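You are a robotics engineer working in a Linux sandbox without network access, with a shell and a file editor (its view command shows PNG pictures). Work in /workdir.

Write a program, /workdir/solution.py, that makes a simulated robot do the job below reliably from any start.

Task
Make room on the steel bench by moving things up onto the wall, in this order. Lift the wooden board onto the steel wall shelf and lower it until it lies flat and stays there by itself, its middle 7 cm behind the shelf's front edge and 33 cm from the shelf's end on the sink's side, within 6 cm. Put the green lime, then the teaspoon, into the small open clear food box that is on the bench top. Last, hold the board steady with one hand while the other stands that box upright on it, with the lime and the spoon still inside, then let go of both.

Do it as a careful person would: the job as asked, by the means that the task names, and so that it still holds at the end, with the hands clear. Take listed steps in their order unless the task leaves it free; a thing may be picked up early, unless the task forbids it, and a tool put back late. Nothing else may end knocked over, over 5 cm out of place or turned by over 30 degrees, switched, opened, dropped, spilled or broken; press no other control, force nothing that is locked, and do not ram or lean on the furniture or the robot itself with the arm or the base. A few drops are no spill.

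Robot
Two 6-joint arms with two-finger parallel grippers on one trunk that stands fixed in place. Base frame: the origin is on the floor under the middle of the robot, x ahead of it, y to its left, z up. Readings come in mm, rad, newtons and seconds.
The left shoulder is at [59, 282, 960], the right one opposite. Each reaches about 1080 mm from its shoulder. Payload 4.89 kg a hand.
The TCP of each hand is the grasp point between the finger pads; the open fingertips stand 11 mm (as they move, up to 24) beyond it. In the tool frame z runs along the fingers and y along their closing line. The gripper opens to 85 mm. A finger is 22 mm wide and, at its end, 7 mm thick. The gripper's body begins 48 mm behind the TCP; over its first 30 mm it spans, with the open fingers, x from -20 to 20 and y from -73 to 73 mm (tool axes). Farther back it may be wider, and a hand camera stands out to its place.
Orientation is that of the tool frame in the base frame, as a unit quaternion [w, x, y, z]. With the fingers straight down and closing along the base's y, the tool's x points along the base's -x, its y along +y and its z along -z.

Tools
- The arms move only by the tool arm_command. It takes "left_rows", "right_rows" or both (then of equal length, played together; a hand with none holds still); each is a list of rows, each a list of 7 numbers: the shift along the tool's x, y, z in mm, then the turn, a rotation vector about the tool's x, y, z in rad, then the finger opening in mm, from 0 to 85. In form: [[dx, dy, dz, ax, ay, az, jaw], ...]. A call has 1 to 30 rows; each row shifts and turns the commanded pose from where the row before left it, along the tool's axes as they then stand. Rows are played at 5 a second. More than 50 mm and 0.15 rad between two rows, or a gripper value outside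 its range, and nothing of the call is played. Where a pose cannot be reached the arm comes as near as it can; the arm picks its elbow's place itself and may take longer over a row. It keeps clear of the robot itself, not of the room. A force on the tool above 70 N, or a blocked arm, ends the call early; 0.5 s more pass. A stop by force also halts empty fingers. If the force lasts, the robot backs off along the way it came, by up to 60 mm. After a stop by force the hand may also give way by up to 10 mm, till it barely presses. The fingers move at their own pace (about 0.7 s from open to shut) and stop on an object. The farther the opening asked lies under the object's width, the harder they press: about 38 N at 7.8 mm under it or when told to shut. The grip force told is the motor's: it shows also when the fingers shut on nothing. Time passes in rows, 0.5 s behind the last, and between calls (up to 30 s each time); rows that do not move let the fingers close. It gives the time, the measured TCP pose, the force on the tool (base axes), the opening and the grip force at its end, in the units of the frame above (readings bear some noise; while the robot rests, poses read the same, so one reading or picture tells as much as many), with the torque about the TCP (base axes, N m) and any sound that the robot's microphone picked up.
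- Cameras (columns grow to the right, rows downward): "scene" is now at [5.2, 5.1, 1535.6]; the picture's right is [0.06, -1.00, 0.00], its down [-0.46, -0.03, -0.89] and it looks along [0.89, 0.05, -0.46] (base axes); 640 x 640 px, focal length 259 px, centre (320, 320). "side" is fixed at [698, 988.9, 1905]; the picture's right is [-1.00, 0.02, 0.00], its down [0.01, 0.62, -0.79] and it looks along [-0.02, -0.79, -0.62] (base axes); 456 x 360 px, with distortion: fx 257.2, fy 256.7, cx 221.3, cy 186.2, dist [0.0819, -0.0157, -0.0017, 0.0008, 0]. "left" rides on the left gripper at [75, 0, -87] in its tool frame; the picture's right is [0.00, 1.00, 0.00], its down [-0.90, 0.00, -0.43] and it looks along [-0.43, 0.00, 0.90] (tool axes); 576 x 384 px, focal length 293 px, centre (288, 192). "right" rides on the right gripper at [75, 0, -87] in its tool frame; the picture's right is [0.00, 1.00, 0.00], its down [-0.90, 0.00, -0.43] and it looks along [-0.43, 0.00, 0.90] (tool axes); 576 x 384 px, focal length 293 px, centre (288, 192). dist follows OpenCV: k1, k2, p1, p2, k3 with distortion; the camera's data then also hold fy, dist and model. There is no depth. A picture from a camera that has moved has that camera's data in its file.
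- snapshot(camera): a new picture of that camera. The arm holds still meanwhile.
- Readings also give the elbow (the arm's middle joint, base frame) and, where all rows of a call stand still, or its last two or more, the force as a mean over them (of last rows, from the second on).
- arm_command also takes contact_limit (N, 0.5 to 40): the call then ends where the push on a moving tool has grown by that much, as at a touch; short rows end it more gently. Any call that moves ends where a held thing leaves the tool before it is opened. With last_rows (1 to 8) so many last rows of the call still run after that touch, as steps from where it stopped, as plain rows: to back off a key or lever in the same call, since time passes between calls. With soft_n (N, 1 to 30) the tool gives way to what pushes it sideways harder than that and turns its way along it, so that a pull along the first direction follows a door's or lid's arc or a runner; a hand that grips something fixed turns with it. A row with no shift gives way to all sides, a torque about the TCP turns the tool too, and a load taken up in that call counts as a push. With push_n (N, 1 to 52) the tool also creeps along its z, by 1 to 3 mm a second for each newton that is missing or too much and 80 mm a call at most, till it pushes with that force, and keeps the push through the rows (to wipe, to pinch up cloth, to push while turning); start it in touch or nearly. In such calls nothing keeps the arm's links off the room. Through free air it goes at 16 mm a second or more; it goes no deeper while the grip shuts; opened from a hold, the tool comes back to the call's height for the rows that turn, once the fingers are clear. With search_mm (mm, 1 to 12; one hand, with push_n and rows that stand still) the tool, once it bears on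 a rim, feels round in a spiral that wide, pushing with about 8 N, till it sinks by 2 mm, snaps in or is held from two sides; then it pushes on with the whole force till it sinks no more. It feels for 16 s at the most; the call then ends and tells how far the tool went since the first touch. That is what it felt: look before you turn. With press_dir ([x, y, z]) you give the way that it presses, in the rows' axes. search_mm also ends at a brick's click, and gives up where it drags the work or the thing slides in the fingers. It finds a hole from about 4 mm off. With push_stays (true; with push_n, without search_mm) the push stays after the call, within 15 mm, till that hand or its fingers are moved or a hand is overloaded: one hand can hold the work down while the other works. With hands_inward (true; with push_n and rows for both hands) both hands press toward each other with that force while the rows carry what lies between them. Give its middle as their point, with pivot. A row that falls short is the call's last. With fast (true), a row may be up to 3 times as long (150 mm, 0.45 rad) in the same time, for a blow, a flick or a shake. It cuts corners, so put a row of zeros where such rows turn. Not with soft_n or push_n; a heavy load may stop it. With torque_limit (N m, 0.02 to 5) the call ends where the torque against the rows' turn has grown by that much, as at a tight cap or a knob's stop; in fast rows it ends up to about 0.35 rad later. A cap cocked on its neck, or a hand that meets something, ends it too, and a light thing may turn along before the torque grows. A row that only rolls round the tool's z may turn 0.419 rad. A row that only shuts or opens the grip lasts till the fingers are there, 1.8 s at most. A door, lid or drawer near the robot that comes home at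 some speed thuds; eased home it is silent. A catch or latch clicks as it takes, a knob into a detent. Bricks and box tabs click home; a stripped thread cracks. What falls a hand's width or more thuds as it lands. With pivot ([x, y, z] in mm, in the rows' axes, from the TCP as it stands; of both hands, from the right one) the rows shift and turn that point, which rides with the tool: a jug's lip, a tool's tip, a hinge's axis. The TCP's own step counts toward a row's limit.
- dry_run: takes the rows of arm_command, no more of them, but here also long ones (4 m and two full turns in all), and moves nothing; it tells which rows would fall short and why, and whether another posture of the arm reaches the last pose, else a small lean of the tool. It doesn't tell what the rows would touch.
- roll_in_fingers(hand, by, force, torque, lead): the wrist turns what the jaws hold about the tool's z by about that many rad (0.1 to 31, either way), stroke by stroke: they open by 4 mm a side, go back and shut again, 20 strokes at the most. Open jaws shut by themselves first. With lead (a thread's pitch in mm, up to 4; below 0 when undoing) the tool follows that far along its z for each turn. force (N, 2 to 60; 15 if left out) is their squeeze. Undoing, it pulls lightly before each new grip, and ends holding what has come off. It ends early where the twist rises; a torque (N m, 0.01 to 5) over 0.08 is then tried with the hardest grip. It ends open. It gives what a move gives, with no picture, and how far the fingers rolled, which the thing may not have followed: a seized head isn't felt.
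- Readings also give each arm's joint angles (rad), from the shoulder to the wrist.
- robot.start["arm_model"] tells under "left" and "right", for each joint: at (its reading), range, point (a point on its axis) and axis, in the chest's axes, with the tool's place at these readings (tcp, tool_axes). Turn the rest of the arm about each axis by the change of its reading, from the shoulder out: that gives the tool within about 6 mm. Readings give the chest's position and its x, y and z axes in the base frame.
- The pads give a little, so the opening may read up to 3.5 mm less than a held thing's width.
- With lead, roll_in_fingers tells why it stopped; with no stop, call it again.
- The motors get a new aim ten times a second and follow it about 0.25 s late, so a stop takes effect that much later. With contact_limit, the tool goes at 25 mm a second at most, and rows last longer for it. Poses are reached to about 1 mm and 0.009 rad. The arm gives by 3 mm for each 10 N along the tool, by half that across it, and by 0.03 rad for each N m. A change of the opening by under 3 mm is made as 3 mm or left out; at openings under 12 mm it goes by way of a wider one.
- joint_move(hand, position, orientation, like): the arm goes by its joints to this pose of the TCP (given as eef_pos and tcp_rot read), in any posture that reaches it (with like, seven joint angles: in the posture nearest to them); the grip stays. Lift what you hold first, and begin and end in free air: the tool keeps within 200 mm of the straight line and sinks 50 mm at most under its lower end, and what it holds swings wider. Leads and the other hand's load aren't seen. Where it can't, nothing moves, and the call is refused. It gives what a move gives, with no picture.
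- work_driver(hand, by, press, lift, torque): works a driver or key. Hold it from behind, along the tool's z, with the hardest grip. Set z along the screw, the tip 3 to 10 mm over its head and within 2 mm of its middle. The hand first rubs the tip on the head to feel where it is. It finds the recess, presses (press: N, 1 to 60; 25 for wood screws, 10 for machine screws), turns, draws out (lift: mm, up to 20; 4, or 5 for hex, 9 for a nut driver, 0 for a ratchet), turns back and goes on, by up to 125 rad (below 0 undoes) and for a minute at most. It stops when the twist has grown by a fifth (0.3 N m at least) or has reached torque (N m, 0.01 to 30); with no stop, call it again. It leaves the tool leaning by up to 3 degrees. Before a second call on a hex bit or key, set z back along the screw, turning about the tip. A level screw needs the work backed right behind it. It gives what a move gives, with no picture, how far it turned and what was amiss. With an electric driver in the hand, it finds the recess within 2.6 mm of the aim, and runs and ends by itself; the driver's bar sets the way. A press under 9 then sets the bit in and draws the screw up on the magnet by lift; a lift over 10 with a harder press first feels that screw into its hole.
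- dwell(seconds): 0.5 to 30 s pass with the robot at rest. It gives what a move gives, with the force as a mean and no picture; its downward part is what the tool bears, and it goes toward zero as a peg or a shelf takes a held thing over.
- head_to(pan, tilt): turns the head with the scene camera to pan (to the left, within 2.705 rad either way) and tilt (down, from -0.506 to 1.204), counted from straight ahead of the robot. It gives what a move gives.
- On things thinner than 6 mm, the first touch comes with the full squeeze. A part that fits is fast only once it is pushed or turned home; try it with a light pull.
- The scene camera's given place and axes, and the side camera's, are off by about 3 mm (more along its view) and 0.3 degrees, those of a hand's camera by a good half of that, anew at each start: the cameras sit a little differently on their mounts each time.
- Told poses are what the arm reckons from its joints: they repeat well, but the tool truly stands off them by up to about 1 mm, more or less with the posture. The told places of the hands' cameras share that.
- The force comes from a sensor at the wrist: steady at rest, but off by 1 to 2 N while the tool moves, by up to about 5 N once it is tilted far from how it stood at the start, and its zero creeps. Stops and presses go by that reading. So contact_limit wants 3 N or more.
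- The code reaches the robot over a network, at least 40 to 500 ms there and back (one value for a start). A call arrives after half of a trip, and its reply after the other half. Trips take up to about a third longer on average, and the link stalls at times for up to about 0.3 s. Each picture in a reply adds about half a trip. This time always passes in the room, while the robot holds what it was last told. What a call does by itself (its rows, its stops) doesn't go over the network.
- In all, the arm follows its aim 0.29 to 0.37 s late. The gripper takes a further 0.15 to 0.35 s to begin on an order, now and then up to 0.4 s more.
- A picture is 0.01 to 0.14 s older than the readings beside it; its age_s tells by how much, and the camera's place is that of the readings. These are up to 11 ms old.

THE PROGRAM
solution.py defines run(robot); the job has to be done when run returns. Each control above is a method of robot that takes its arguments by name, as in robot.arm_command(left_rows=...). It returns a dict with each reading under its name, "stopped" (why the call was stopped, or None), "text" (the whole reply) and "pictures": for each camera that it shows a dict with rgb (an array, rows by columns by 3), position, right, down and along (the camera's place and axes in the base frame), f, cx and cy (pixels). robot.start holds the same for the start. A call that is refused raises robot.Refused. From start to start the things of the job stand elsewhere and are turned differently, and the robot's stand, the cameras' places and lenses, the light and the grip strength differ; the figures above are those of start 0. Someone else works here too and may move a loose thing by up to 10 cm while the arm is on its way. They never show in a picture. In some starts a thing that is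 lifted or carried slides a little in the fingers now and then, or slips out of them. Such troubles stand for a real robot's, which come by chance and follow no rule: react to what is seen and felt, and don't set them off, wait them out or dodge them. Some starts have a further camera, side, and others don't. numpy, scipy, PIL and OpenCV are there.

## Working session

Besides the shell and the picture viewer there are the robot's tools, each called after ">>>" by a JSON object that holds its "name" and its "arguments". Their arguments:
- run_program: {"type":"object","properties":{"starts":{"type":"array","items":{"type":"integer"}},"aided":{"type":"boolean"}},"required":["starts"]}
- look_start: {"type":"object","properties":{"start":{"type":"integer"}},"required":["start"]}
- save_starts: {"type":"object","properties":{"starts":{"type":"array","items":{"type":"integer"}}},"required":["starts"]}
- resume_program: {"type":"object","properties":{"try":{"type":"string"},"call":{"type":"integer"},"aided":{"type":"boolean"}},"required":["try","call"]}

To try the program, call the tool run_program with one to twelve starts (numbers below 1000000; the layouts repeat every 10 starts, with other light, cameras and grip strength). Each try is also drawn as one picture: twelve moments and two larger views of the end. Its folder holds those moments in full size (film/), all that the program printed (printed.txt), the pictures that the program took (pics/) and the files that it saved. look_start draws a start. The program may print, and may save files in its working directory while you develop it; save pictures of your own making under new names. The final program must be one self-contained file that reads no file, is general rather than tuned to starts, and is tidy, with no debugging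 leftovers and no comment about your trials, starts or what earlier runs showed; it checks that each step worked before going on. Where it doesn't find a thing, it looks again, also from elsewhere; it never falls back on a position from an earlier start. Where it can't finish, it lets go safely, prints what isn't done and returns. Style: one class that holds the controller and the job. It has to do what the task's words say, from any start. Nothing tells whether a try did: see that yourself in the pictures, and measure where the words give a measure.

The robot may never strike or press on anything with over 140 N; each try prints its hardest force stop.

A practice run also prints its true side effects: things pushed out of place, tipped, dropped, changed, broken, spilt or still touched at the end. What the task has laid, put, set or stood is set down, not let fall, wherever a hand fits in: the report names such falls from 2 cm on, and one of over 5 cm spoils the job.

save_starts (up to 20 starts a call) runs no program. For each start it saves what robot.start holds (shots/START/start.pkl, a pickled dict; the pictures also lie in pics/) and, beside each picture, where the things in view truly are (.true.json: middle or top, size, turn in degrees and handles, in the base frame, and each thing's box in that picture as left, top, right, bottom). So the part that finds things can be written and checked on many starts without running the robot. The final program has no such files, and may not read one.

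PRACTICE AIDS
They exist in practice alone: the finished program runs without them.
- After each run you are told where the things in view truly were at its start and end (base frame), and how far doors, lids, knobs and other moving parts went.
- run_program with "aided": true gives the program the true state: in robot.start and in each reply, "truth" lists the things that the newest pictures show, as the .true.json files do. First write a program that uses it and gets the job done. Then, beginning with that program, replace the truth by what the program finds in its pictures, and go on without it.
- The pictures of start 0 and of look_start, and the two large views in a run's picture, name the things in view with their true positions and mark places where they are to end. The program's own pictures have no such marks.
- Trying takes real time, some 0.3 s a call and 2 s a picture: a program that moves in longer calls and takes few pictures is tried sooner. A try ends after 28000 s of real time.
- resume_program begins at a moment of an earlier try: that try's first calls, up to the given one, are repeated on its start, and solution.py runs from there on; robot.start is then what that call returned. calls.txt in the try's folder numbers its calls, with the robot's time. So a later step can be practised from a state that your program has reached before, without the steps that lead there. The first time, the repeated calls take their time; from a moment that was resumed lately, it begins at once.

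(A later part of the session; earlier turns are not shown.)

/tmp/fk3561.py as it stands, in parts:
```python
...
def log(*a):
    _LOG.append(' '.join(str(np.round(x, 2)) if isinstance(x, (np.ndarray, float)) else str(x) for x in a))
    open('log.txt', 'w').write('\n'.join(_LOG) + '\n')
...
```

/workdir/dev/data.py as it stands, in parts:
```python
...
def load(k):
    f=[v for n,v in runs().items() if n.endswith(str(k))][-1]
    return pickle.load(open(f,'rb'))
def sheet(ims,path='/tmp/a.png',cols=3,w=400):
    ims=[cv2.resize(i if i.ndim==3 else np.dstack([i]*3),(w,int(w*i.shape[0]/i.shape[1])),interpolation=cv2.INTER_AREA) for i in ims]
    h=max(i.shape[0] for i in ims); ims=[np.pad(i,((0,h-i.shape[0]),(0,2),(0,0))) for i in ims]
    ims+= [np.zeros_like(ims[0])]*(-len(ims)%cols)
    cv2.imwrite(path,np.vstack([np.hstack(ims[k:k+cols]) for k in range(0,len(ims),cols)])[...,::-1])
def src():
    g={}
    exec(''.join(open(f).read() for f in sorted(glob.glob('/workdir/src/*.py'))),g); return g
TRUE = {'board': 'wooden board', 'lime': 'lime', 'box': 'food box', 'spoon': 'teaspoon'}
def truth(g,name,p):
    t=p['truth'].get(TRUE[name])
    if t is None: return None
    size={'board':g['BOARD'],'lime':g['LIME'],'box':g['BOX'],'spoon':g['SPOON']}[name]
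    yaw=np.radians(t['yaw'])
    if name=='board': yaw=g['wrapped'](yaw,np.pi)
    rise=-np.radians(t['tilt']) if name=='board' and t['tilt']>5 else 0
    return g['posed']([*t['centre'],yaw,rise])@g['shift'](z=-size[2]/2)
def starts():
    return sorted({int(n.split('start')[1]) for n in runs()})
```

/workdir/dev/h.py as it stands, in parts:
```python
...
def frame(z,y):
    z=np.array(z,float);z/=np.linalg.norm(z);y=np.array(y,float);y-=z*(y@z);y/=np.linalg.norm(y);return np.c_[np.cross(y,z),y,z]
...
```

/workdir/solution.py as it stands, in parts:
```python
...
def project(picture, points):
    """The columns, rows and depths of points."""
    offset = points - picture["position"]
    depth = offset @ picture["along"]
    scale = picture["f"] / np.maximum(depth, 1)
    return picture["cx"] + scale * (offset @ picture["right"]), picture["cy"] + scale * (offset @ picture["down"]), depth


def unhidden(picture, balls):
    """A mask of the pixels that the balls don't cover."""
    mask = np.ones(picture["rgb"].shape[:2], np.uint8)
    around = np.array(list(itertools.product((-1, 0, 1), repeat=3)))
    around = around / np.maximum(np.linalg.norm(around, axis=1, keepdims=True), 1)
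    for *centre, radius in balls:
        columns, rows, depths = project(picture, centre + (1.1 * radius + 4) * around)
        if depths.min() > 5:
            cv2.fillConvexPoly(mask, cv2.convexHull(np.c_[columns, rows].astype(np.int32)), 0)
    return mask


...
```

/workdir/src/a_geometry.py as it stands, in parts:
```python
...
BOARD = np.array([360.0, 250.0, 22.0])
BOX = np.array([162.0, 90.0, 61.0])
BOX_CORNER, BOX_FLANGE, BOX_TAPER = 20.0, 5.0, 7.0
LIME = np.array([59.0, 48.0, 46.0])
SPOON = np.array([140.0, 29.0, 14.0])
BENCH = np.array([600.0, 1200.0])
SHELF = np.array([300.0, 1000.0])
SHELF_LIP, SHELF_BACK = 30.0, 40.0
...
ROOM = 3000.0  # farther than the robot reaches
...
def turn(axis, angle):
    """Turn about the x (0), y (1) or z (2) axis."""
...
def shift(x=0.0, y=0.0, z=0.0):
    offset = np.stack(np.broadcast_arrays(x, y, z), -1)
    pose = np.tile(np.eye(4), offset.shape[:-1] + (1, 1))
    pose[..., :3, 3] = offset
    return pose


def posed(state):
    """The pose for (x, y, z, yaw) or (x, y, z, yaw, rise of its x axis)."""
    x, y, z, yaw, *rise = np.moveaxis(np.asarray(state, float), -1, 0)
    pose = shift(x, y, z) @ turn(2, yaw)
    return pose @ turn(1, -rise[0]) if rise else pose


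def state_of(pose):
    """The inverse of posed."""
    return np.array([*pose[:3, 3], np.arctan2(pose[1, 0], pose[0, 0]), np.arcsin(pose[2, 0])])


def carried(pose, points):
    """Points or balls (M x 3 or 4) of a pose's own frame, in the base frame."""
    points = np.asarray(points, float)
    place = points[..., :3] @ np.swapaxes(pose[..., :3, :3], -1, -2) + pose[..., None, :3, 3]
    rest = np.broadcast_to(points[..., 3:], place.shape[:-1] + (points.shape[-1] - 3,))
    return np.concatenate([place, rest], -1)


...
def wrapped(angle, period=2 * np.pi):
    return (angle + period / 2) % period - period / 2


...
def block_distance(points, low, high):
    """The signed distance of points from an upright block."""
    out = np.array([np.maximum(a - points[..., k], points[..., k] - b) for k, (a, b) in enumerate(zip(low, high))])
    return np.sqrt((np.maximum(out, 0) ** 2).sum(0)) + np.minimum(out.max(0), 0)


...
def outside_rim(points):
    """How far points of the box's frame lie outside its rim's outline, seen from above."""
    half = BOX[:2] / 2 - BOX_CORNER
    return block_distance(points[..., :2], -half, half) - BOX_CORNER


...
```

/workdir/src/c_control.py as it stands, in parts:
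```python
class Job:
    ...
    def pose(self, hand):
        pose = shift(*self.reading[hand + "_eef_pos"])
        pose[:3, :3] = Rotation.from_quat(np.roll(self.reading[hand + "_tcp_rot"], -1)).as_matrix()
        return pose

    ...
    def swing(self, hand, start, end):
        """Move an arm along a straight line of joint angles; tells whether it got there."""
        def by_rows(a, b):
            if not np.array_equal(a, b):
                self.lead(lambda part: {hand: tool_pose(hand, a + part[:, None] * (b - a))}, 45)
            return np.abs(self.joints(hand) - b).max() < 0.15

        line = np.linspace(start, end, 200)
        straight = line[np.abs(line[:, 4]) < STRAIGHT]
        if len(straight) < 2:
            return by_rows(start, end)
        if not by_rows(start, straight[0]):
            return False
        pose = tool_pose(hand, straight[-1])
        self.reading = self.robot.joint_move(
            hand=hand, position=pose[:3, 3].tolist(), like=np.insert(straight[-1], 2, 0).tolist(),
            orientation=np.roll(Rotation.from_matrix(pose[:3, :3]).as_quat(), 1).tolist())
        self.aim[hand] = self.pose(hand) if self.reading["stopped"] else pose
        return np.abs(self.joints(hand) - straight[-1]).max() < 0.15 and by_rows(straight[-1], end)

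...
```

View /tmp/a.png

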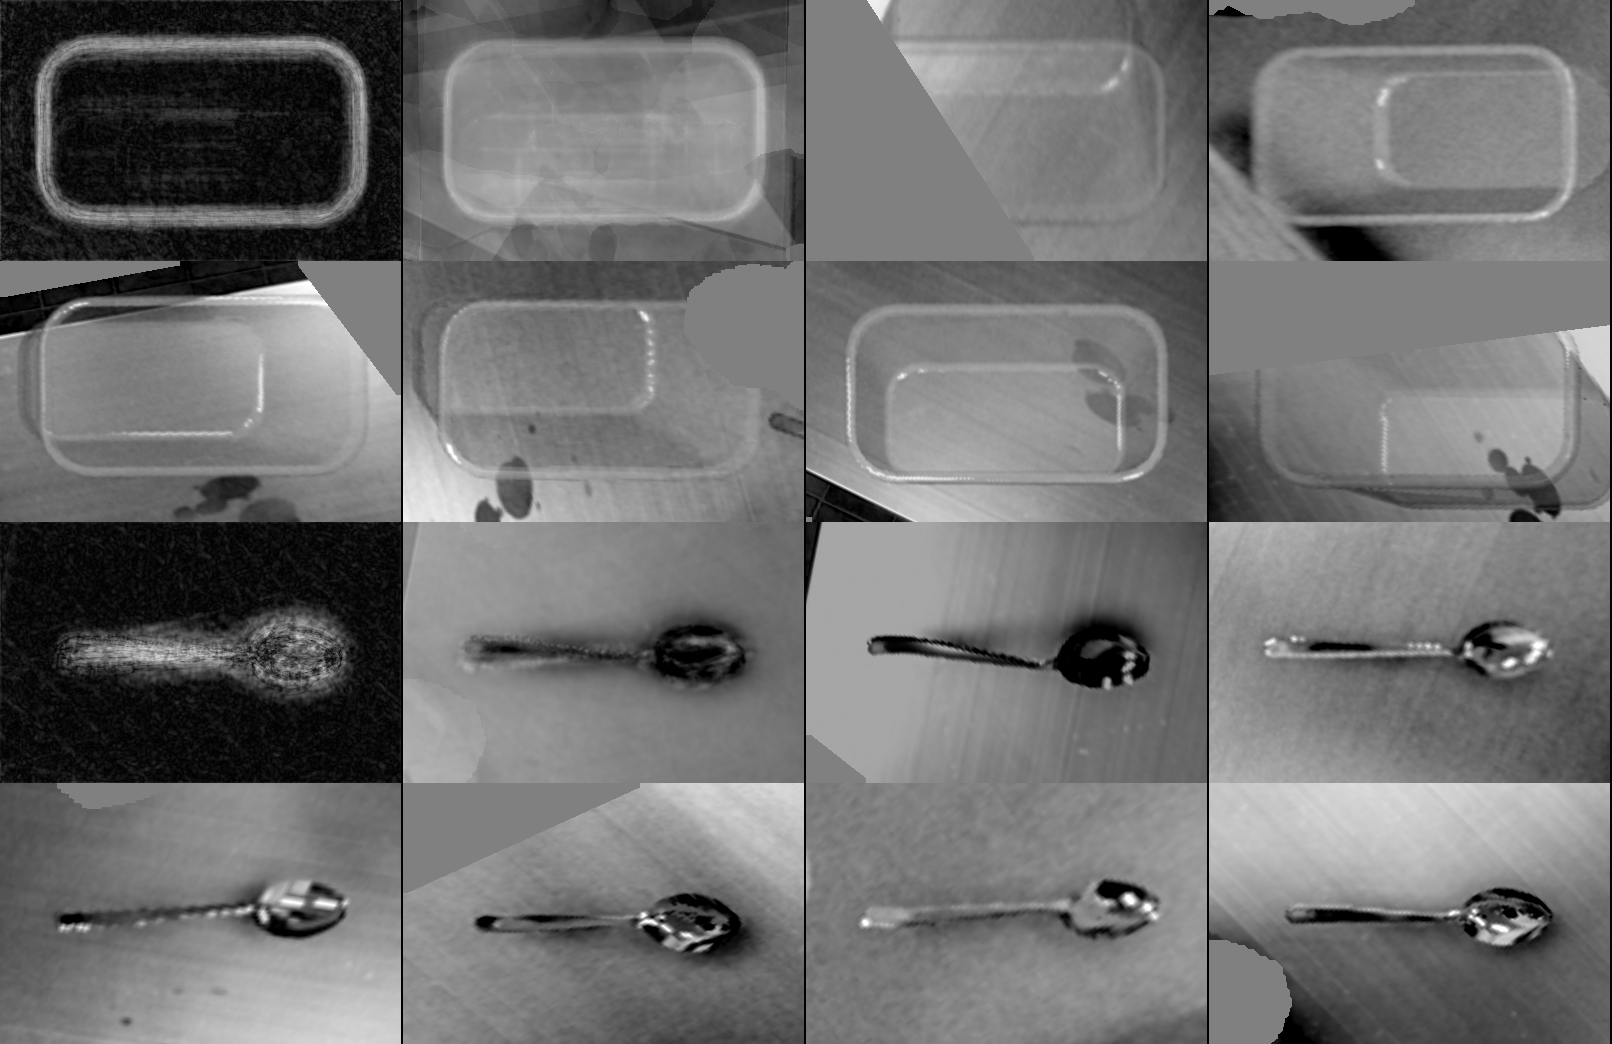

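```bash
cd /workdir; cat > src/bb_vision.py <<'E'


# ---------------------------------------------------------------- pictures

def project(picture, points):
    """The columns, rows and depths of points."""
    offset = points - picture["position"]
    depth = offset @ picture["along"]
    scale = picture["f"] / np.maximum(depth, 1)
    return (picture["cx"] - 0.5 + scale * (offset @ picture["right"]),
            picture["cy"] - 0.5 + scale * (offset @ picture["down"]), depth)


def rays_through(picture, mask):
    """Unit vectors from the camera through the pixels of a mask."""
    rows, columns = np.nonzero(mask)
    rays = picture["f"] * picture["along"] + np.outer(columns + 0.5 - picture["cx"], picture["right"]) \
        + np.outer(rows + 0.5 - picture["cy"], picture["down"])
    return rays / np.linalg.norm(rays, axis=1, keepdims=True)


def sampled(image, columns, rows):
    return cv2.remap(image.astype("f4"), columns.astype("f4"), rows.astype("f4"), cv2.INTER_LINEAR)


def grown(mask, radius):
    disk = cv2.getStructuringElement(cv2.MORPH_ELLIPSE, (2 * int(radius) + 1,) * 2)
    return cv2.dilate(mask.astype("u1"), disk) > 0


def unhidden(picture, balls):
    """A mask of the pixels that the balls don't cover."""
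    mask = np.zeros(picture["rgb"].shape[:2], np.uint8)
    mask[2:-12, 2:-2] = 1
    around = np.array(list(itertools.product((-1, 0, 1), repeat=3)))
    around = around / np.maximum(np.linalg.norm(around, axis=1, keepdims=True), 1)
    for *centre, radius in balls:
        columns, rows, depths = project(picture, centre + (1.1 * radius + 4) * around)
        if depths.min() > 5:
            cv2.fillConvexPoly(mask, cv2.convexHull(np.c_[columns, rows].astype(np.int32)), 0)
    return mask > 0


def analysed(picture, balls):
    """A picture with its log brightness and masks: free of the robot, of wood, of the lime, of any strong colour."""
    free = unhidden(picture, balls)
    levels = np.log(cv2.blur(picture["rgb"].astype("f4"), (3, 3)) + 8)
    red, blue = levels[..., 0] - levels[..., 1], levels[..., 2] - levels[..., 1]
    grey = (np.abs(red) < 0.14) & (np.abs(blue + 0.12) < 0.2)
    red, blue = red - np.median(red[grey]), blue - np.median(blue[grey])
    wood = (red > 0.09) & (blue < -0.6 * red) & (blue > -2.2 * red)
    green = (blue < -0.22) & (red < -0.03 - 0.06 * blue)
    return dict(picture, free=free, light=np.log(picture["rgb"].mean(-1, dtype="f4") + 10),
                board=ndimage.binary_fill_holes(wood) & free, lime=ndimage.binary_fill_holes(green) & free,
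                coloured=(np.hypot(red, blue) > 0.2) & ~wood)


# ---------------------------------------------------------------- finding the board and the lime by their colours

def passes_by(name, pose, picture, rays):
    """How far rays pass outside the board's or the lime's outline; below zero they hit it."""
    half = (BOARD if name == "board" else LIME) / 2
    origin = (picture["position"] - pose[:3, 3]) @ pose[:3, :3] - (0, 0, half[2])
    rays = rays @ pose[:3, :3]
    if name == "board":
        normals = np.cross(rays[:, None], np.eye(3))
        return ((np.abs(normals @ origin) - np.abs(normals) @ half) / (np.linalg.norm(normals, axis=-1) + 1e-9)).max(-1)
    rays = rays / half
    return half[1] * (np.linalg.norm(np.cross(rays, origin / half), axis=-1) / np.linalg.norm(rays, axis=-1) - 1)


def blob_poses(name, pictures, height):
    """Rough poses for the largest patches of a thing's colour, were it lying at this height."""
    size = BOARD if name == "board" else LIME
    found = []
    for picture in pictures:
        _, labels, stats, _ = cv2.connectedComponentsWithStats(picture[name].astype("u1"))
        for label in 1 + np.argsort(-stats[1:, cv2.CC_STAT_AREA])[:3]:
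            rays = rays_through(picture, labels == label)
            lengths = (height + size[2] / 2 - picture["position"][2]) / rays[:, 2]
            if len(rays) > 25 and 0 < lengths.min() and lengths.max() < 1600:
                points = (picture["position"] + lengths[:, None] * rays)[:, :2]
                middle, (a, b), angle = cv2.minAreaRect(points.astype("f4"))
                yaw = wrapped(np.radians(angle) + np.pi / 2 * (b > a), np.pi)
                found.append((abs(np.log((a * b + 1) / (size[0] * size[1]))), posed([*middle, height, yaw])))
    return [pose for misfit, pose in sorted(found, key=lambda pair: pair[0])[:4] if misfit < 1.6]


def fit_outline(name, pictures, start, doubt):
    """The pose near start in which a thing's outline best fits its colour's, and how well it then covers that.

    doubt is how far off the start's height may be.
    """
    def trust(picture):
        return 1 / (1.5 + 0.004 * np.linalg.norm(picture["position"] - start[:3, 3]))

    def misfits(state):
        return np.concatenate([(state - first) / (40, 40, doubt / 3, 0.3)] + [
            trust(picture) * (passes_by(name, posed(state), picture, rays) - extra) for picture, rays, extra in near])

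    outlines = []
    for picture in pictures:
        rays = rays_through(picture, picture[name] & grown(~picture[name], 1) & ~grown(~picture["free"], 2))
        outlines.append((picture, rays[::1 + len(rays) // 200], 0.0))
    state = first = state_of(start)[:4]
    for reach in (60, 20, 6):
        near = [(picture, rays[np.abs(passes_by(name, posed(state), picture, rays)) < reach], extra)
                for picture, rays, extra in outlines]
        state = optimize.least_squares(misfits, state, loss="cauchy", f_scale=reach / 12, x_scale=(1, 1, 1, 0.01),
                                       max_nfev=20).x
    both = either = 0
    for picture in pictures:
        grid = np.zeros_like(picture["free"])
        grid[::3, ::3] = picture["free"][::3, ::3]
        rays = rays_through(picture, grid)
        passes = np.where(rays @ (state[:3] - picture["position"]) > 0, passes_by(name, posed(state), picture, rays), ROOM)
        both += (picture[name][grid] & (passes < 0)).sum()
        either += (picture[name][grid] & (passes < 40) | (passes < 0)).sum()
    return posed(state), both / (either + 3)


# ---------------------------------------------------------------- finding flat outlines by their edges

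def edges_of(light, faint):
    """The edge at each pixel as a complex number: twice the angle across it, and near 1 long where it is clear."""
    slope = (cv2.Sobel(light, cv2.CV_32F, 1, 0) + 1j * cv2.Sobel(light, cv2.CV_32F, 0, 1)) / 8
    return slope ** 2 / (np.abs(slope) ** 2 + faint ** 2)


def plane_grid(half, cell):
    columns, rows = np.ceil(np.array(half) / cell).astype(int)
    y, x = cell * np.mgrid[-rows:rows + 1, -columns:columns + 1]
    return np.stack([x, y, 0 * x], -1)


def edges_in_plane(pictures, frame, half, cell, faint):
    """The mean of the pictures' edges over a rectangle in a frame's x-y plane, and how well each cell is seen."""
    points = carried(frame, plane_grid(half, cell))
    edges, weights = np.zeros(points.shape[:2], complex), np.zeros(points.shape[:2])
    for picture in pictures:
        columns, rows, depths = project(picture, points)
        height = abs((picture["position"] - frame[:3, 3]) @ frame[:3, 2]) + 1
        blur = np.clip(0.4 * cell * picture["f"] / max(np.abs(depths).min(), height), 0.5, 4)
        seen = (sampled(picture["free"] & ~grown(picture["coloured"], 2), columns, rows) > 0.99) & (depths > 30)
        pixel = np.abs(depths) * np.linalg.norm(points - picture["position"], axis=-1) / (picture["f"] * height)
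        weight = ~grown(~seen, 1) / (1 + (pixel / (1.2 * cell)) ** 4)
        edges += weight * edges_of(sampled(cv2.GaussianBlur(picture["light"], None, blur), columns, rows), faint)
        weights += weight
    return edges / np.maximum(weights, 0.3), np.minimum(weights / 0.3, 1)


def outline_distance(name, points):
    """The signed distance of points from the middle of a flat outline's edges."""
    x, y, _ = np.moveaxis(points, -1, 0)
    if name == "box":
        return outside_rim(points) + BOX_FLANGE / 2
    if name == "spoon":
        handle = np.hypot(x - np.clip(x, -66, 30), y) - np.interp(x, (-66, 30), (3.5, 1.5))
        return np.minimum(handle, 13 * (np.hypot((x - 48) / 21, y / 13) - 1))
    half = BENCH / 2 if name == "bench" else np.array([SHELF[1], SHELF_LIP]) / 2
    return block_distance(points[..., :2], -half, half)


def best_match(name, pictures, frame, half, yaws, cell, allowed=None):
    """The pose in a frame's x-y plane, up to half off its origin, in which an outline best fits, and its score."""
    size, width, faint = OUTLINES[name]
    reach = np.abs(carried(turn(2, yaws), size * np.array([(1, 1, 0), (1, -1, 0)]))).max((0, 1))[:2] / 2 + 6 * width
    edges, seen = edges_in_plane(pictures, frame, reach + half, cell, faint)
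    layers = np.dstack([edges.real, edges.imag, np.abs(edges)]).astype("f4")
    scores = []
    for yaw in yaws:
        distance = outline_distance(name, plane_grid(reach, cell) @ turn(2, yaw)[:3, :3]).astype("f4")
        across = edges_of(distance, 0.1 * cell)
        on = np.exp(-0.5 * (distance / width) ** 2)
        beside = np.exp(-0.5 * (distance / width - 3.8) ** 2)
        along = across * (on - 0.5 * beside)
        kernel = np.dstack([along.real, along.imag, -0.3 * beside]).astype("f4")
        shown = cv2.matchTemplate(seen.astype("f4"), on, cv2.TM_CCORR)
        scores.append(cv2.matchTemplate(layers, kernel, cv2.TM_CCORR) / (0.7 * shown + 0.3 * on.sum()))
    scores = np.array(scores)
    places = cell * (np.moveaxis(np.indices(scores.shape[1:])[::-1], 0, -1) - (np.array(scores.shape[:0:-1]) - 1) / 2)
    if allowed is not None:
        scores[:, ~allowed(carried(frame, np.dstack([places, 0 * scores[0]])))] = -1
    k, row, column = np.unravel_index(scores.argmax(), scores.shape)
    return frame @ shift(*places[row, column]) @ turn(2, yaws[k]), scores.max()


OUTLINES = {"box": (np.r_[BOX[:2], 0], 2.8, 0.025), "spoon": (np.r_[SPOON[:2], 0], 3.0, 0.07),
            "bench": (np.r_[BENCH, 0], 4.0, 0.06), "shelf": (np.array([SHELF[1], SHELF_LIP, 0]), 3.0, 0.05)}
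E
sed -i 's/^BOX_CORNER, BOX_FLANGE, BOX_TAPER = 20.0/BOX_CORNER, BOX_FLANGE, BOX_TAPER = 23.0/' src/a_geometry.py
cat >> dev/data.py <<'E'
def prep(g,p):
    balls=np.vstack([g['arm_balls'](h,q,np.clip(w,0,85)) for h,(q,w) in p['arms'].items()])
    return g['analysed'](p,balls)
def shelf_of(S):
    x,y,z=next(p['truth']['wall shelf top']['top'] for p in S if 'wall shelf top' in p['truth']); return np.array([x-146,y-500,z])
E
cat > /tmp/v1.py <<'E'
import sys,time; sys.path.insert(0,'/workdir/dev')
from data import *
g=src(); globals().update({k:v for k,v in g.items() if not k.startswith('__')})
np.set_printoptions(suppress=True,precision=1,linewidth=200)
def err(P,T,per=np.pi): d=state_of(P)-state_of(T); d[3]=np.degrees(wrapped(d[3],per)); return d[:4]
def best(name,pics,starts,doubt): return max([fit_outline(name,pics,s,doubt) for s in starts],key=lambda r:r[1],default=(np.eye(4),0))
for k in starts():
    S=[prep(g,p) for p in load(k)]; sv=[p for p in S if 'survey' in p['by']]; t=time.time(); o=[]
    T=truth(g,'board',S[0])
    P,s=best('board',S[:1],blob_poses('board',S[:1],900),150); o+=['head',err(P,T),round(s,2)]
    P,s=best('board',sv,[P],30); o+=['all',err(P,T),round(s,2)]
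    T=next(truth(g,'lime',p) for p in sv if 'lime' in p['truth'])
    P,s=best('lime',sv,blob_poses('lime',sv,900),1); o+=['lime',err(P,T),round(s,2)]
    for p in S:
        if p['by'][0]=='take' and p['by'][1]=='put_in_box' and not p['inside']:
            P,s=best('lime',[p],blob_poses('lime',[p],900),1); o+=['close',err(P,truth(g,'lime',p)),round(s,2)]
    print(k,*o,round(time.time()-t,1))
E
python /tmp/v1.py
```

```text
110 head [-1.2  1.9  6.1  0.4] 0.97 all [-1.1  0.2  1.6 -0.1] 0.97 lime [-0.9  0.6 -0.  11.4] 0.92 close [0.6 5.3 6.9 0.7] 0.91 4.3
111 head [ 4.  -0.7  2.8  1.2] 0.97 all [-1.5 -0.4 -1.5 -0. ] 0.97 lime [ 0.  -0.8 -2.9  4.7] 0.91 close [-0.8  1.3  0.1 -2.7] 0.94 3.7
112 head [ 3.6 -4.  -1.6  0.4] 0.99 all [ 1.3  0.9 -1.7  0.1] 0.98 lime [-0.3  0.5  0.   7.1] 0.91 close [ 1.2  0.2  2.7 -8.2] 0.93 3.3
113 head [ 6.6 -5.3 -0.4 -0.3] 0.96 all [-2.2 -1.   0.4 -0.1] 0.98 lime [ 2.4 -1.4 -0.  -2.4] 0.92 close [ 3.7 -7.2  7.9 11.6] 0.89 4.1
114 head [-0.4 -3.4  0.1 -0. ] 0.96 all [ 2.6 -2.  -0.   0.1] 0.98 lime [ 0.8 -3.5  1.2 -1.7] 0.9 close [ 1.9 -2.4  0.  -5.1] 0.93 4.7
115 head [-4.7  0.8 -0.5 -0.1] 0.96 all [-1.2  1.5  0.9 -0.3] 0.98 lime [-1.8  3.5 -2.5 -0.3] 0.88 close [-1.9  0.5  0.1 -4.7] 0.95 4.2
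116 head [-4.7 -0.5  3.6  0. ] 0.97 all [-0.4  0.9 -0.5  0.1] 0.98 lime [-0.5  0.6 -3.5 -8.4] 0.89 close [  3.   -1.5   6.6 -12.9] 0.88 3.9
117 head [ 2.4  1.4 10.3 -0. ] 0.96 all [-1.5  1.   0.1 -0.3] 0.98 lime [-0.9  0.4  0.8 -1.5] 0.9 close [ 1.1 -3.1  0.  -7.8] 0.91 4.5
118 head [0.4 0.1 2.  0.3] 0.95 all [ 1.6 -0.9 -3.  -0.1] 0.99 lime [  0.1  -1.7  -1.8 -10.2] 0.89 close [ 2.7 -0.3 -0.   4. ] 0.94 3.5
119 head [-4.1 -4.4 14.4  0. ] 0.98 all [ 0.1  0.4 -1.2  0.2] 0.97 lime [ -2.7   1.6  -0.7 -11.5] 0.85 close [ 0.1  2.4 -0.  16.3] 0.9 5.2
```

```bash
cd /workdir; python - <<'E'
p='src/bb_vision.py'; s=open(p).read()
s=s.replace('''        return np.concatenate([(state - first) / (40, 40, doubt / 3, 0.3)] + [
            trust(picture) * (passes_by(name, posed(state), picture, rays) - extra) for picture, rays, extra in near])''','''        return np.concatenate([(state - first) / (40, 40, 40, 0.3)] + [
            trust(picture) * passes_by(name, posed(state), picture, rays) for picture, rays in near])''')
s=s.replace("rays[::1 + len(rays) // 200], 0.0))","rays[::1 + len(rays) // 200]))")
s=s.replace(''' < reach], extra)
                for picture, rays, extra in outlines]''',''' < reach])
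                for picture, rays in outlines]''')
s=s.replace('''    for reach in (60, 20, 6):''','''    free = np.array([ROOM, ROOM, doubt, np.pi])
    for reach in (60, 20, 6):''')
s=s.replace('''state, loss="cauchy", f_scale=reach / 12, x_scale=(1, 1, 1, 0.01),
                                       max_nfev=20).x''','''state, bounds=(first - free, first + free), loss="cauchy",
                                       f_scale=reach / 12, x_scale=(1, 1, 1, 0.01), max_nfev=20).x''')
open(p,'w').write(s)
E
cat > /tmp/v2.py <<'E'
import sys,time; sys.path.insert(0,'/workdir/dev')
from data import *
g=src(); globals().update({k:v for k,v in g.items() if not k.startswith('__')})
np.set_printoptions(suppress=True,precision=1,linewidth=200)
def err(P,T,per=np.pi): d=state_of(P)-state_of(T); d[3]=np.degrees(wrapped(d[3],per)); return d[[0,1,3]]
for k in starts():
    S=[prep(g,p) for p in load(k)]; sv=[p for p in S if 'survey' in p['by']]; t=time.time(); o=[]; sh=shelf_of(S)
    B=shift(sh[0],sh[1]+500,900)
    for name,z,per in (('box',61,np.pi),('spoon',7,2*np.pi)):
        T=next(truth(g,name,p) for p in sv if TRUE[name] in p['truth'])
        yaws=np.arange(0,per,np.radians(5))
        P,s=best_match(name,sv,B@shift(z=z),(270,570),yaws,2.5)
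        F,f=best_match(name,sv,B@shift(z=z),(270,570),yaws,2.5,lambda p:np.linalg.norm(p[...,:2]-T[:2,3],axis=-1)>100)
        o+=[name,err(P,T,per),round(s,2),'false',round(f,2),(F[:2,3]-B[:2,3]).round()]
    print(k,*o,round(time.time()-t,1))
E
python /tmp/v2.py
```

```text
110 box [0. 1. 0.] 0.45 false 0.21 [-228. -540.] spoon [ 461.5 -203.   -64. ] 0.21 false 0.21 [262. 300.] 15.3
111 box [-2.5 -0.5 -1. ] 0.43 false 0.18 [-228. -540.] spoon [-3.5  1.5  4. ] 0.24 false 0.21 [255. 300.] 14.0
112 box [-2.   0.5  0. ] 0.45 false 0.23 [-230. -540.] spoon [-1.  0. -0.] 0.24 false 0.23 [255. 302.] 15.8
113 box [-1.5  0.5  0. ] 0.36 false 0.2 [-262.  502.] spoon [ 349.5   59.5 -156. ] 0.21 false 0.21 [258. 298.] 14.7
114 box [ 3. -2.  2.] 0.44 false 0.16 [-222.  540.] spoon [ 381.5  220.5 -136. ] 0.2 false 0.2 [262. 308.] 14.9
115 box [ 1.  0. -1.] 0.37 false 0.15 [  -5. -192.] spoon [ 214.    17.5 -110. ] 0.21 false 0.21 [260. 302.] 16.4
116 box [0.  1.5 1. ] 0.39 false 0.2 [-230. -540.] spoon [-2.5  1.5 -1. ] 0.25 false 0.22 [255. 305.] 15.7
117 box [-1. -1.  1.] 0.35 false 0.19 [-228. -538.] spoon [ 365. -101.   60.] 0.21 false 0.21 [255. 300.] 15.4
118 box [-2.   0.5  1. ] 0.34 false 0.16 [  -5. -138.] spoon [ 212.   43. -101.] 0.22 false 0.22 [255. 300.] 16.1
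119 box [-1.   4.5 -2. ] 0.34 false 0.21 [-232. -540.] spoon [1.  4.5 2. ] 0.28 false 0.21 [260. 305.] 16.4
```

```bash
cd /workdir; cat > /tmp/v3.py <<'E'
import sys,time; sys.path.insert(0,'/workdir/dev')
from data import *
g=src(); globals().update({k:v for k,v in g.items() if not k.startswith('__')})
o=[]
for k in (110,115,117):
    S=[prep(g,p) for p in load(k)]; sv=[p for p in S if 'survey' in p['by']]; sh=shelf_of(S)
    B=shift(sh[0],sh[1]+500,907)@turn(2,np.pi/2)
    for pics in (sv,[p for p in sv if 'sweep' in p['by']]):
        e,seen=edges_in_plane(pics,B,(660,320),2.5,.07)
        hsv=np.dstack([(np.angle(e)%(2*np.pi))/(2*np.pi)*180,np.full(e.shape,200),np.clip(abs(e)*400,0,255)]).astype('u1')
        im=cv2.cvtColor(hsv,cv2.COLOR_HSV2RGB); im[seen<.5]=(40,0,0); o.append(im)
sheet(o,cols=2,w=780)
E
python /tmp/v3.py
```

```text
(no output)
```

View /tmp/a.png

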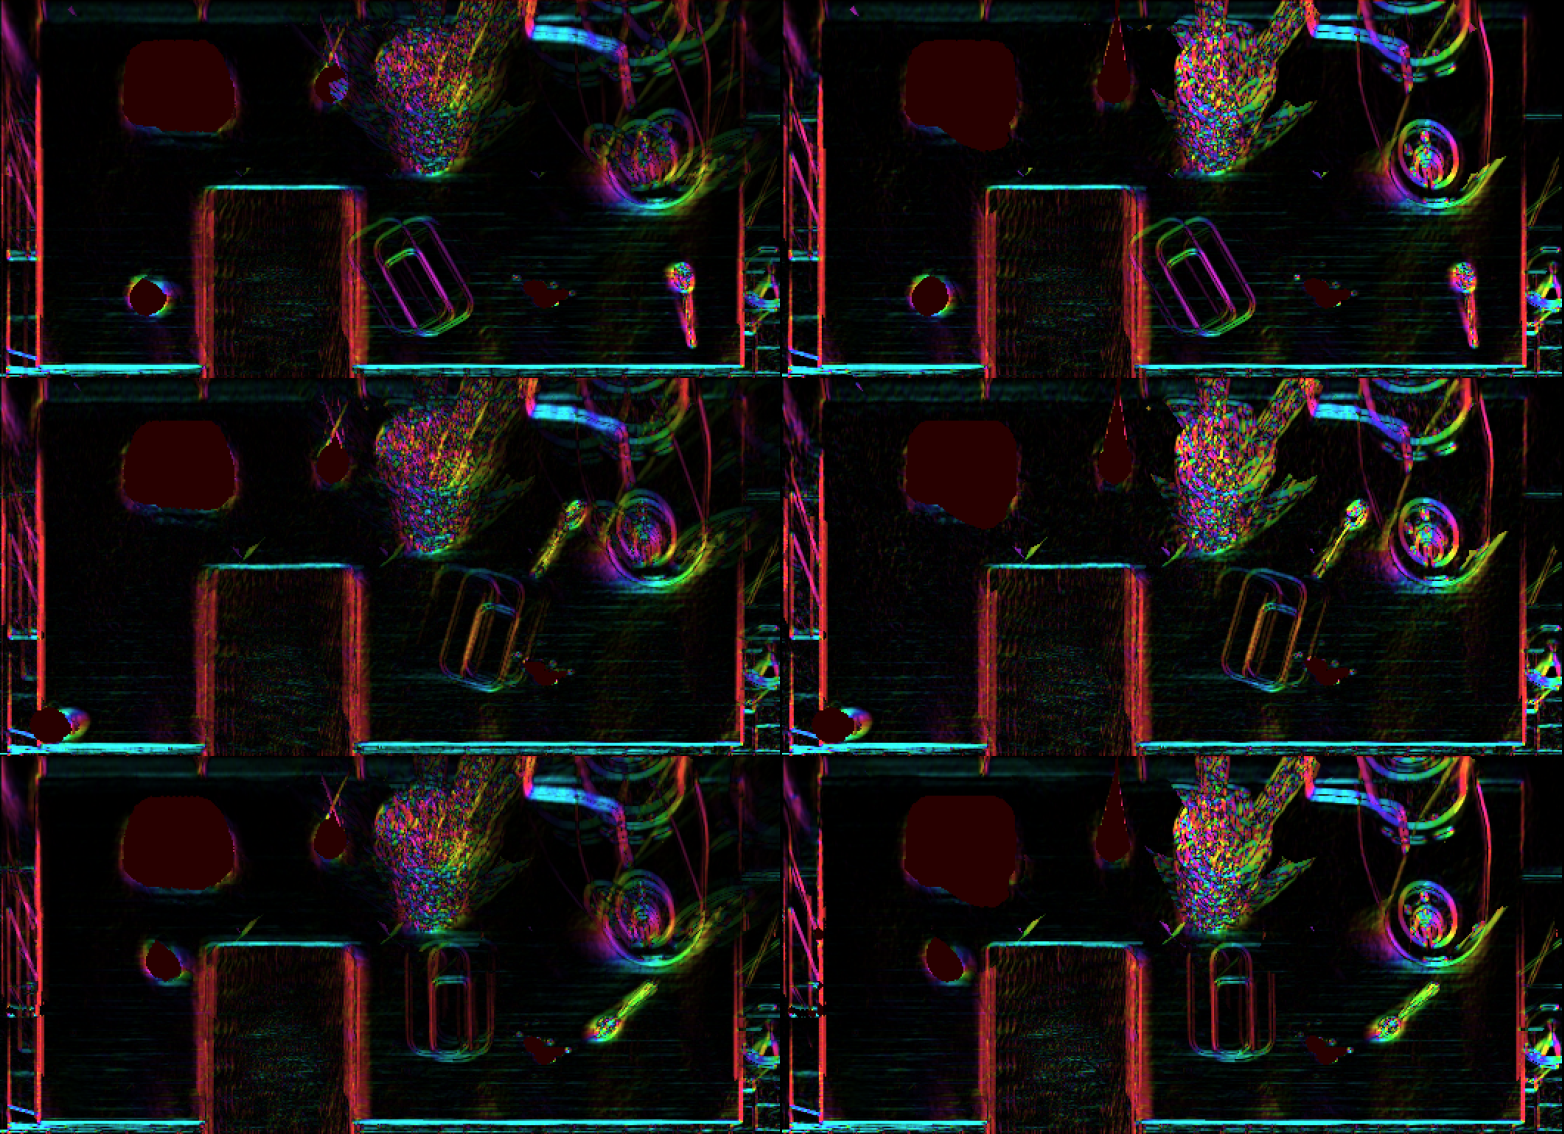

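```bash
cd /workdir; python - <<'E'
p='src/bb_vision.py'; s=open(p).read()
s=s.replace('''                coloured=(np.hypot(red, blue) > 0.2) & ~wood)''','''                plain=free & ~grown((np.hypot(red, blue) > 0.2) & ~wood, 2))''')
s=s.replace('masks: free of the robot, of wood, of the lime, of any strong colour."""','masks: free of the robot, the board, the lime, free of strong colour."""')
s=s.replace('''sampled(picture["free"] & ~grown(picture["coloured"], 2), columns, rows)''','''sampled(picture["plain"], columns, rows)''')
s=s.replace('''    edges, weights = np.zeros(points.shape[:2], complex), np.zeros(points.shape[:2])
''','''    layers, weights = np.zeros(points.shape, "f4"), np.zeros(points.shape[:2] + (1,), "f4")
''')
s=s.replace('''        weight = ~grown(~seen, 1) / (1 + (pixel / (1.2 * cell)) ** 4)
        edges += weight * edges_of(sampled(cv2.GaussianBlur(picture["light"], None, blur), columns, rows), faint)
        weights += weight
    return edges / np.maximum(weights, 0.3), np.minimum(weights / 0.3, 1)''','''        weight = (~grown(~seen, 1) / (1 + (pixel / (1.2 * cell)) ** 4))[..., None]
        layers += weight * edges_of(sampled(cv2.GaussianBlur(picture["light"], None, blur), columns, rows), faint)
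        weights += weight
    return layers / np.maximum(weights, 0.3), np.minimum(weights / 0.3, 1)''')
s=s.replace('''    """The edge at each pixel as a complex number: twice the angle across it, and near 1 long where it is clear."""
    slope = (cv2.Sobel(light, cv2.CV_32F, 1, 0) + 1j * cv2.Sobel(light, cv2.CV_32F, 0, 1)) / 8
    return slope ** 2 / (np.abs(slope) ** 2 + faint ** 2)''','''    """For each pixel: how clear its edge is, from 0 to 1, times the cosine and the sine of twice its angle, and 1."""
    x, y = cv2.Sobel(light, cv2.CV_32F, 1, 0) / 8, cv2.Sobel(light, cv2.CV_32F, 0, 1) / 8
    return np.dstack([x * x - y * y, 2 * x * y, x * x + y * y]) / (x * x + y * y + np.float32(faint ** 2))[..., None]''')
s=s.replace('''    size, width, faint = OUTLINES[name]''','''    size, width, faint, glitter = OUTLINES[name]''')
s=s.replace('''    edges, seen = edges_in_plane(pictures, frame, reach + half, cell, faint)
    layers = np.dstack([edges.real, edges.imag, np.abs(edges)]).astype("f4")
''','''    layers, seen = edges_in_plane(pictures, frame, reach + half, cell, faint)
''')
s=s.replace('''        across = edges_of(distance, 0.1 * cell)
''','')
s=s.replace('''        along = across * (on - 0.5 * beside)
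        kernel = np.dstack([along.real, along.imag, -0.3 * beside]).astype("f4")
        shown = cv2.matchTemplate(seen.astype("f4"), on, cv2.TM_CCORR)''','''        kernel = edges_of(distance, 0.1 * cell) * (on - 0.5 * beside)[..., None]
        kernel[..., 2] = glitter * (distance < width / 2) - (0.3 + glitter / 2) * beside
        shown = cv2.matchTemplate(seen, on, cv2.TM_CCORR)''')
s=s.replace('''2.8, 0.025), "spoon": (np.r_[SPOON[:2], 0], 3.0, 0.07),''','''2.8, 0.025, 0), "spoon": (np.r_[SPOON[:2], 0], 3.0, 0.07, 1.0),''').replace("4.0, 0.06)","4.0, 0.06, 0)").replace("3.0, 0.05)}","3.0, 0.05, 0)}")
open(p,'w').write(s)
E
cat > /tmp/v2.py <<'E'
import sys,time; sys.path.insert(0,'/workdir/dev')
from data import *
g=src(); globals().update({k:v for k,v in g.items() if not k.startswith('__')})
np.set_printoptions(suppress=True,precision=1,linewidth=200)
def err(P,T,per=np.pi): d=state_of(P)-state_of(T); d[3]=np.degrees(wrapped(d[3],per)); return d[[0,1,3]]
for k in starts():
    S=[prep(g,p) for p in load(k)]; sv=[p for p in S if 'survey' in p['by']]; t=time.time(); o=[]; sh=shelf_of(S)
    B=shift(sh[0],sh[1]+500,900)
    for name,z,per in (('spoon',7,2*np.pi),):
        T=next(truth(g,name,p) for p in sv if TRUE[name] in p['truth'])
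        yaws=np.arange(0,per,np.radians(5))
        P,s=best_match(name,sv,B@shift(z=z),(270,570),yaws,2.5)
        F,f=best_match(name,sv,B@shift(z=z),(270,570),yaws,2.5,lambda p:np.linalg.norm(p[...,:2]-T[:2,3],axis=-1)>100)
        o+=[name,err(P,T,per),round(s,2),'false',round(f,2),(F[:2,3]-B[:2,3]).round()]
    for p in S:
        name='spoon' if p['by'][:2]==['take','put_in_box'] and p['inside'] else 'box' if p['by'][0] in('take','see_inside') and p['by'][:2]!=['take','put_in_box'] else None
        if name and TRUE[name] in p['truth']:
            T=truth(g,name,p); z,per=(7,2*np.pi) if name=='spoon' else (61,np.pi); fr=shift(*T[:2,3],900+z); yaws=np.arange(0,per,np.radians(5))
            P,s=best_match(name,[p],fr,(120,120),yaws,2.5)
            F,f=best_match(name,[p],fr,(120,120),yaws,2.5,lambda p:np.linalg.norm(p[...,:2]-T[:2,3],axis=-1)>40)
            o+=['|',name[0],err(P,T,per).round(),round(s,2),round(f,2)]
    print(k,*o,round(time.time()-t,1))
E
python /tmp/v2.py | sed 's/\. / /g; s/  */ /g'
```

```text
110 spoon [-1 2 6.] 0.69 false 0.53 [260 300.] | b [-118 -115 -60.] 0.31 0.31 | s [72 92 6.] 0.7 0.7 | b [2 0 0.] 0.44 0.2 | b [ 2 58 20.] 0.23 0.23 15.0
111 spoon [-3.5 1.5 4 ] 0.77 false 0.53 [255 300.] | b [-72 92 -46.] 0.25 0.25 | s [-2 -2 -1.] 0.88 0.6 | b [ 0 -2 -1.] 0.33 0.22 | b [ 0 0 -1.] 0.53 0.27 14.4
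112 spoon [-1 0 -0.] 0.75 false 0.63 [252 305.] | b [-15 -55 0.] 0.26 0.26 | b [-78 70 -15.] 0.25 0.25 | s [ 0 -5 -0.] 0.95 0.62 | b [-2 -2 0.] 0.47 0.29 | b [-2 -2 0.] 0.39 0.33 15.3
113 spoon [-3 -3 -1.] 0.63 false 0.52 [258 298.] | b [-82 -58 -10.] 0.3 0.3 | b [-2 -2 0.] 0.29 0.21 | s [ 0 0 -1.] 0.75 0.54 | b [-2 0 0.] 0.55 0.33 | b [ 2 -2 0.] 0.32 0.25 15.0
114 spoon [ 1.5 -2 4 ] 0.53 false 0.52 [265 300.] | b [ 5 0 -3.] 0.36 0.31 | b [-45 108 -50.] 0.27 0.27 | s [ 0 -2 -1.] 0.75 0.53 | b [ 2 -2 0.] 0.54 0.32 | b [ 2 -2 0.] 0.39 0.32 15.7
115 spoon [ 211.5 17.5 -115 ] 0.5 false 0.5 [258 302.] | b [ 0 -2 -1.] 0.29 0.21 | b [-55 -45 -25.] 0.28 0.28 | s [2 0 0.] 0.82 0.68 | b [2 0 0.] 0.52 0.25 | b [-25 68 45.] 0.29 0.29 15.2
116 spoon [-2.5 1.5 -1 ] 0.76 false 0.54 [255 302.] | b [0 0 1.] 0.37 0.26 | b [-115 110 60.] 0.34 0.34 | s [-102 120 104.] 0.57 0.57 | b [ 0 -2 0.] 0.49 0.3 | b [-72 90 35.] 0.27 0.27 13.5
117 spoon [ 0 -1 -0.] 0.67 false 0.53 [255 298.] | b [-15 -62 1.] 0.29 0.29 | b [-58 -42 -25.] 0.29 0.29 | s [ 0 -2 -0.] 0.81 0.54 | b [ 0 -5 0.] 0.37 0.26 | b [-98 98 45.] 0.31 0.31 14.8
118 spoon [ 212 43 -106.] 0.56 false 0.56 [255 300.] | b [ 32 92 -44.] 0.31 0.31 | b [-80 -78 60.] 0.28 0.28 | s [ 2 0 -1.] 0.91 0.7 | b [2 0 0.] 0.56 0.25 | b [115 65 20.] 0.24 0.24 16.0
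119 spoon [1 4.5 2 ] 0.81 false 0.53 [260 302.] | b [ 25 100 -47.] 0.32 0.32 | b [-60 -85 60.] 0.29 0.29 | s [-2 0 2.] 0.97 0.69 | b [ 2 -2 0.] 0.51 0.22 | b [2 0 0.] 0.33 0.25 13.9
```

```bash
cd /workdir; cat > /tmp/v3.py <<'E'
import sys,time; sys.path.insert(0,'/workdir/dev')
from data import *
g=src(); globals().update({k:v for k,v in g.items() if not k.startswith('__')})
o=[]
def vis(e,seen):
    hsv=np.dstack([(np.arctan2(e[...,1],e[...,0])%(2*np.pi))/(2*np.pi)*180,np.full(e.shape[:2],200),np.clip(e[...,2]*300,0,255)]).astype('u1')
    im=cv2.cvtColor(hsv,cv2.COLOR_HSV2RGB); im[seen[...,0]<.5]=(60,0,0); return im
for k,js in ((110,(0,1,3)),(116,(1,2,4)),(118,(0,1,4)),(119,(0,1,4))):
    S=[p for p in load(k) if p['by'][0]=='see_inside' or p['by'][0]=='take' and (p['by'][1]!='put_in_box' or p['inside'])]
    for j in js:
        p=prep(g,S[j]); name='spoon' if p['by'][:2]==['take','put_in_box'] else 'box'; T=truth(g,name,p)
        e,seen=edges_in_plane([p],T@shift(z=61 if name=='box' else 7),(150,100),2.5,OUTLINES[name][2])
        o+=[p['rgb'],vis(e,seen)]
sheet(o,cols=6,w=260)
E
python /tmp/v3.py
```

```text
(no output)
```

View /tmp/a.png

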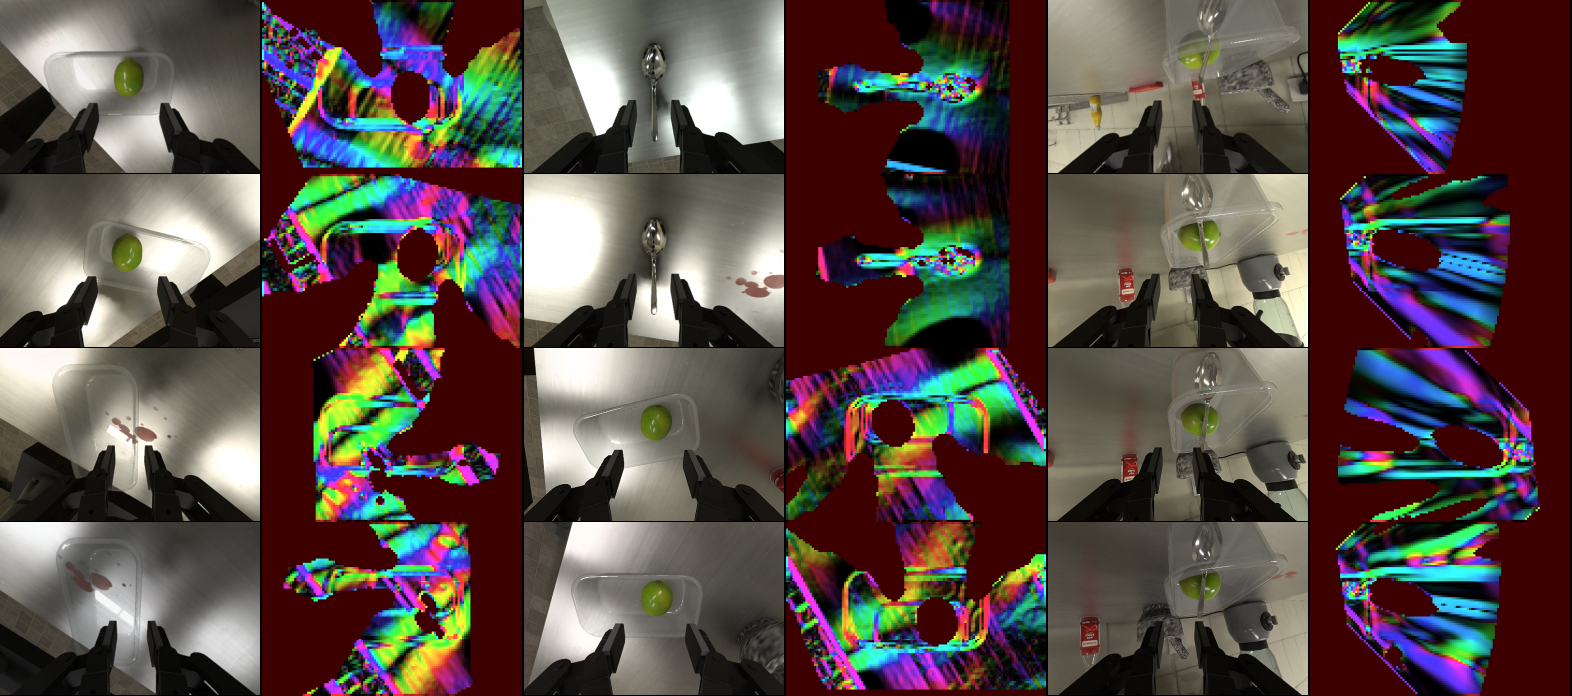

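```bash
cd /workdir; python - <<'E'
p='src/bb_vision.py'; s=open(p).read()
s=s.replace('''def edges_of(light, faint):
    """For each pixel: how clear its edge is, from 0 to 1, times the cosine and the sine of twice its angle, and 1."""
    x, y = cv2.Sobel(light, cv2.CV_32F, 1, 0) / 8, cv2.Sobel(light, cv2.CV_32F, 0, 1) / 8
    return''','''def slopes(image):
    return [cv2.Sobel(image, cv2.CV_32F, 1 - axis, axis) / 8 for axis in (0, 1)]


def edges_of(x, y, faint):
    """From slopes: how clear each edge is, from 0 to 1, times the cosine and the sine of twice its angle, and 1."""
    return''')
s=s.replace('''        weight = (~grown(~seen, 1) / (1 + (pixel / (1.2 * cell)) ** 4))[..., None]
        layers += weight * edges_of(sampled(cv2.GaussianBlur(picture["light"], None, blur), columns, rows), faint)
''','''        weight = (~grown(~seen, 1) / (1 + (pixel / (1.2 * cell)) ** 4))[..., None]
        if weight.max() < 0.02:
            continue
        light = sampled(cv2.GaussianBlur(picture["light"], None, blur), columns, rows)
        sharp = [slope - ndimage.median_filter(slope, footprint=RING) for slope in slopes(light)]
        layers += weight * edges_of(*sharp, faint)
''')
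s=s.replace("edges_of(distance, 0.1 * cell)","edges_of(*slopes(distance), 0.1 * cell)")
s+='''RING = np.zeros((9, 9), bool)
RING[::4, ::4] = True
'''
open(p,'w').write(s)
E
python /tmp/v2.py | sed 's/\. / /g; s/  */ /g'; python /tmp/v3.py
```

```text
110 spoon [-1 2 6.] 0.7 false 0.51 [260 302.] | b [0 2 0.] 0.33 0.3 | s [ 0 -2 1.] 0.73 0.67 | b [0 0 0.] 0.53 0.29 | b [ 8 58 15.] 0.22 0.22 15.9
111 spoon [-3.5 1.5 4 ] 0.81 false 0.48 [255 300.] | b [ 2 2 -1.] 0.28 0.27 | s [-2 -2 -1.] 0.9 0.62 | b [ 0 0 -1.] 0.39 0.16 | b [ 0 0 -1.] 0.47 0.21 16.4
112 spoon [-1 0 -0.] 0.78 false 0.61 [252 305.] | b [2 2 0.] 0.29 0.23 | b [0 0 0.] 0.35 0.19 | s [ 0 -5 -0.] 1.09 0.62 | b [-2 0 0.] 0.58 0.31 | b [100 120 30.] 0.27 0.27 15.2
113 spoon [-0.5 -0.5 -1 ] 0.66 false 0.49 [255 300.] | b [0 0 0.] 0.37 0.28 | b [-2 -2 0.] 0.34 0.21 | s [ 2 0 -1.] 0.87 0.51 | b [-2 0 0.] 0.54 0.33 | b [82 98 30.] 0.24 0.24 17.4
114 spoon [ 1.5 -2 4 ] 0.6 false 0.49 [262 302.] | b [5 0 2.] 0.41 0.25 | b [ 0 -2 -5.] 0.27 0.2 | s [ 2 -2 -1.] 0.8 0.55 | b [ 2 -2 0.] 0.57 0.3 | b [105 118 30.] 0.26 0.26 16.8
115 spoon [4 2.5 0 ] 0.52 false 0.48 [258 302.] | b [ 0 -2 -1.] 0.33 0.2 | b [ 0 -5 -5.] 0.31 0.18 | s [2 0 0.] 0.85 0.64 | b [0 0 0.] 0.48 0.23 | b [-102 102 45.] 0.27 0.27 17.6
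116 spoon [-2.5 1.5 -1 ] 0.73 false 0.53 [255 302.] | b [-102 78 26.] 0.35 0.35 | b [0 0 0.] 0.35 0.28 | s [ 0 0 -1.] 0.9 0.53 | b [ 0 -2 0.] 0.48 0.24 | b [-75 92 35.] 0.17 0.17 17.1
117 spoon [ 0 -1 -0.] 0.72 false 0.5 [252 300.] | b [2 0 1.] 0.38 0.23 | b [ 0 -5 -5.] 0.29 0.18 | s [ 0 -2 -0.] 0.95 0.67 | b [ 0 -2 0.] 0.48 0.27 | b [-100 100 45.] 0.27 0.27 17.5
118 spoon [ 2 0.5 -1 ] 0.54 false 0.52 [252 302.] | b [-120 2 61.] 0.29 0.29 | b [-2 0 0.] 0.37 0.19 | s [ 2 0 -1.] 0.92 0.75 | b [2 0 0.] 0.54 0.28 | b [112 65 -5.] 0.18 0.18 17.7
119 spoon [1 4.5 2 ] 0.83 false 0.49 [258 305.] | b [-12 62 53.] 0.21 0.21 | b [-2 0 0.] 0.35 0.21 | s [0 2 2.] 1.04 0.76 | b [ 2 -2 0.] 0.52 0.26 | b [ 60 -20 -20.] 0.26 0.26 18.7
```

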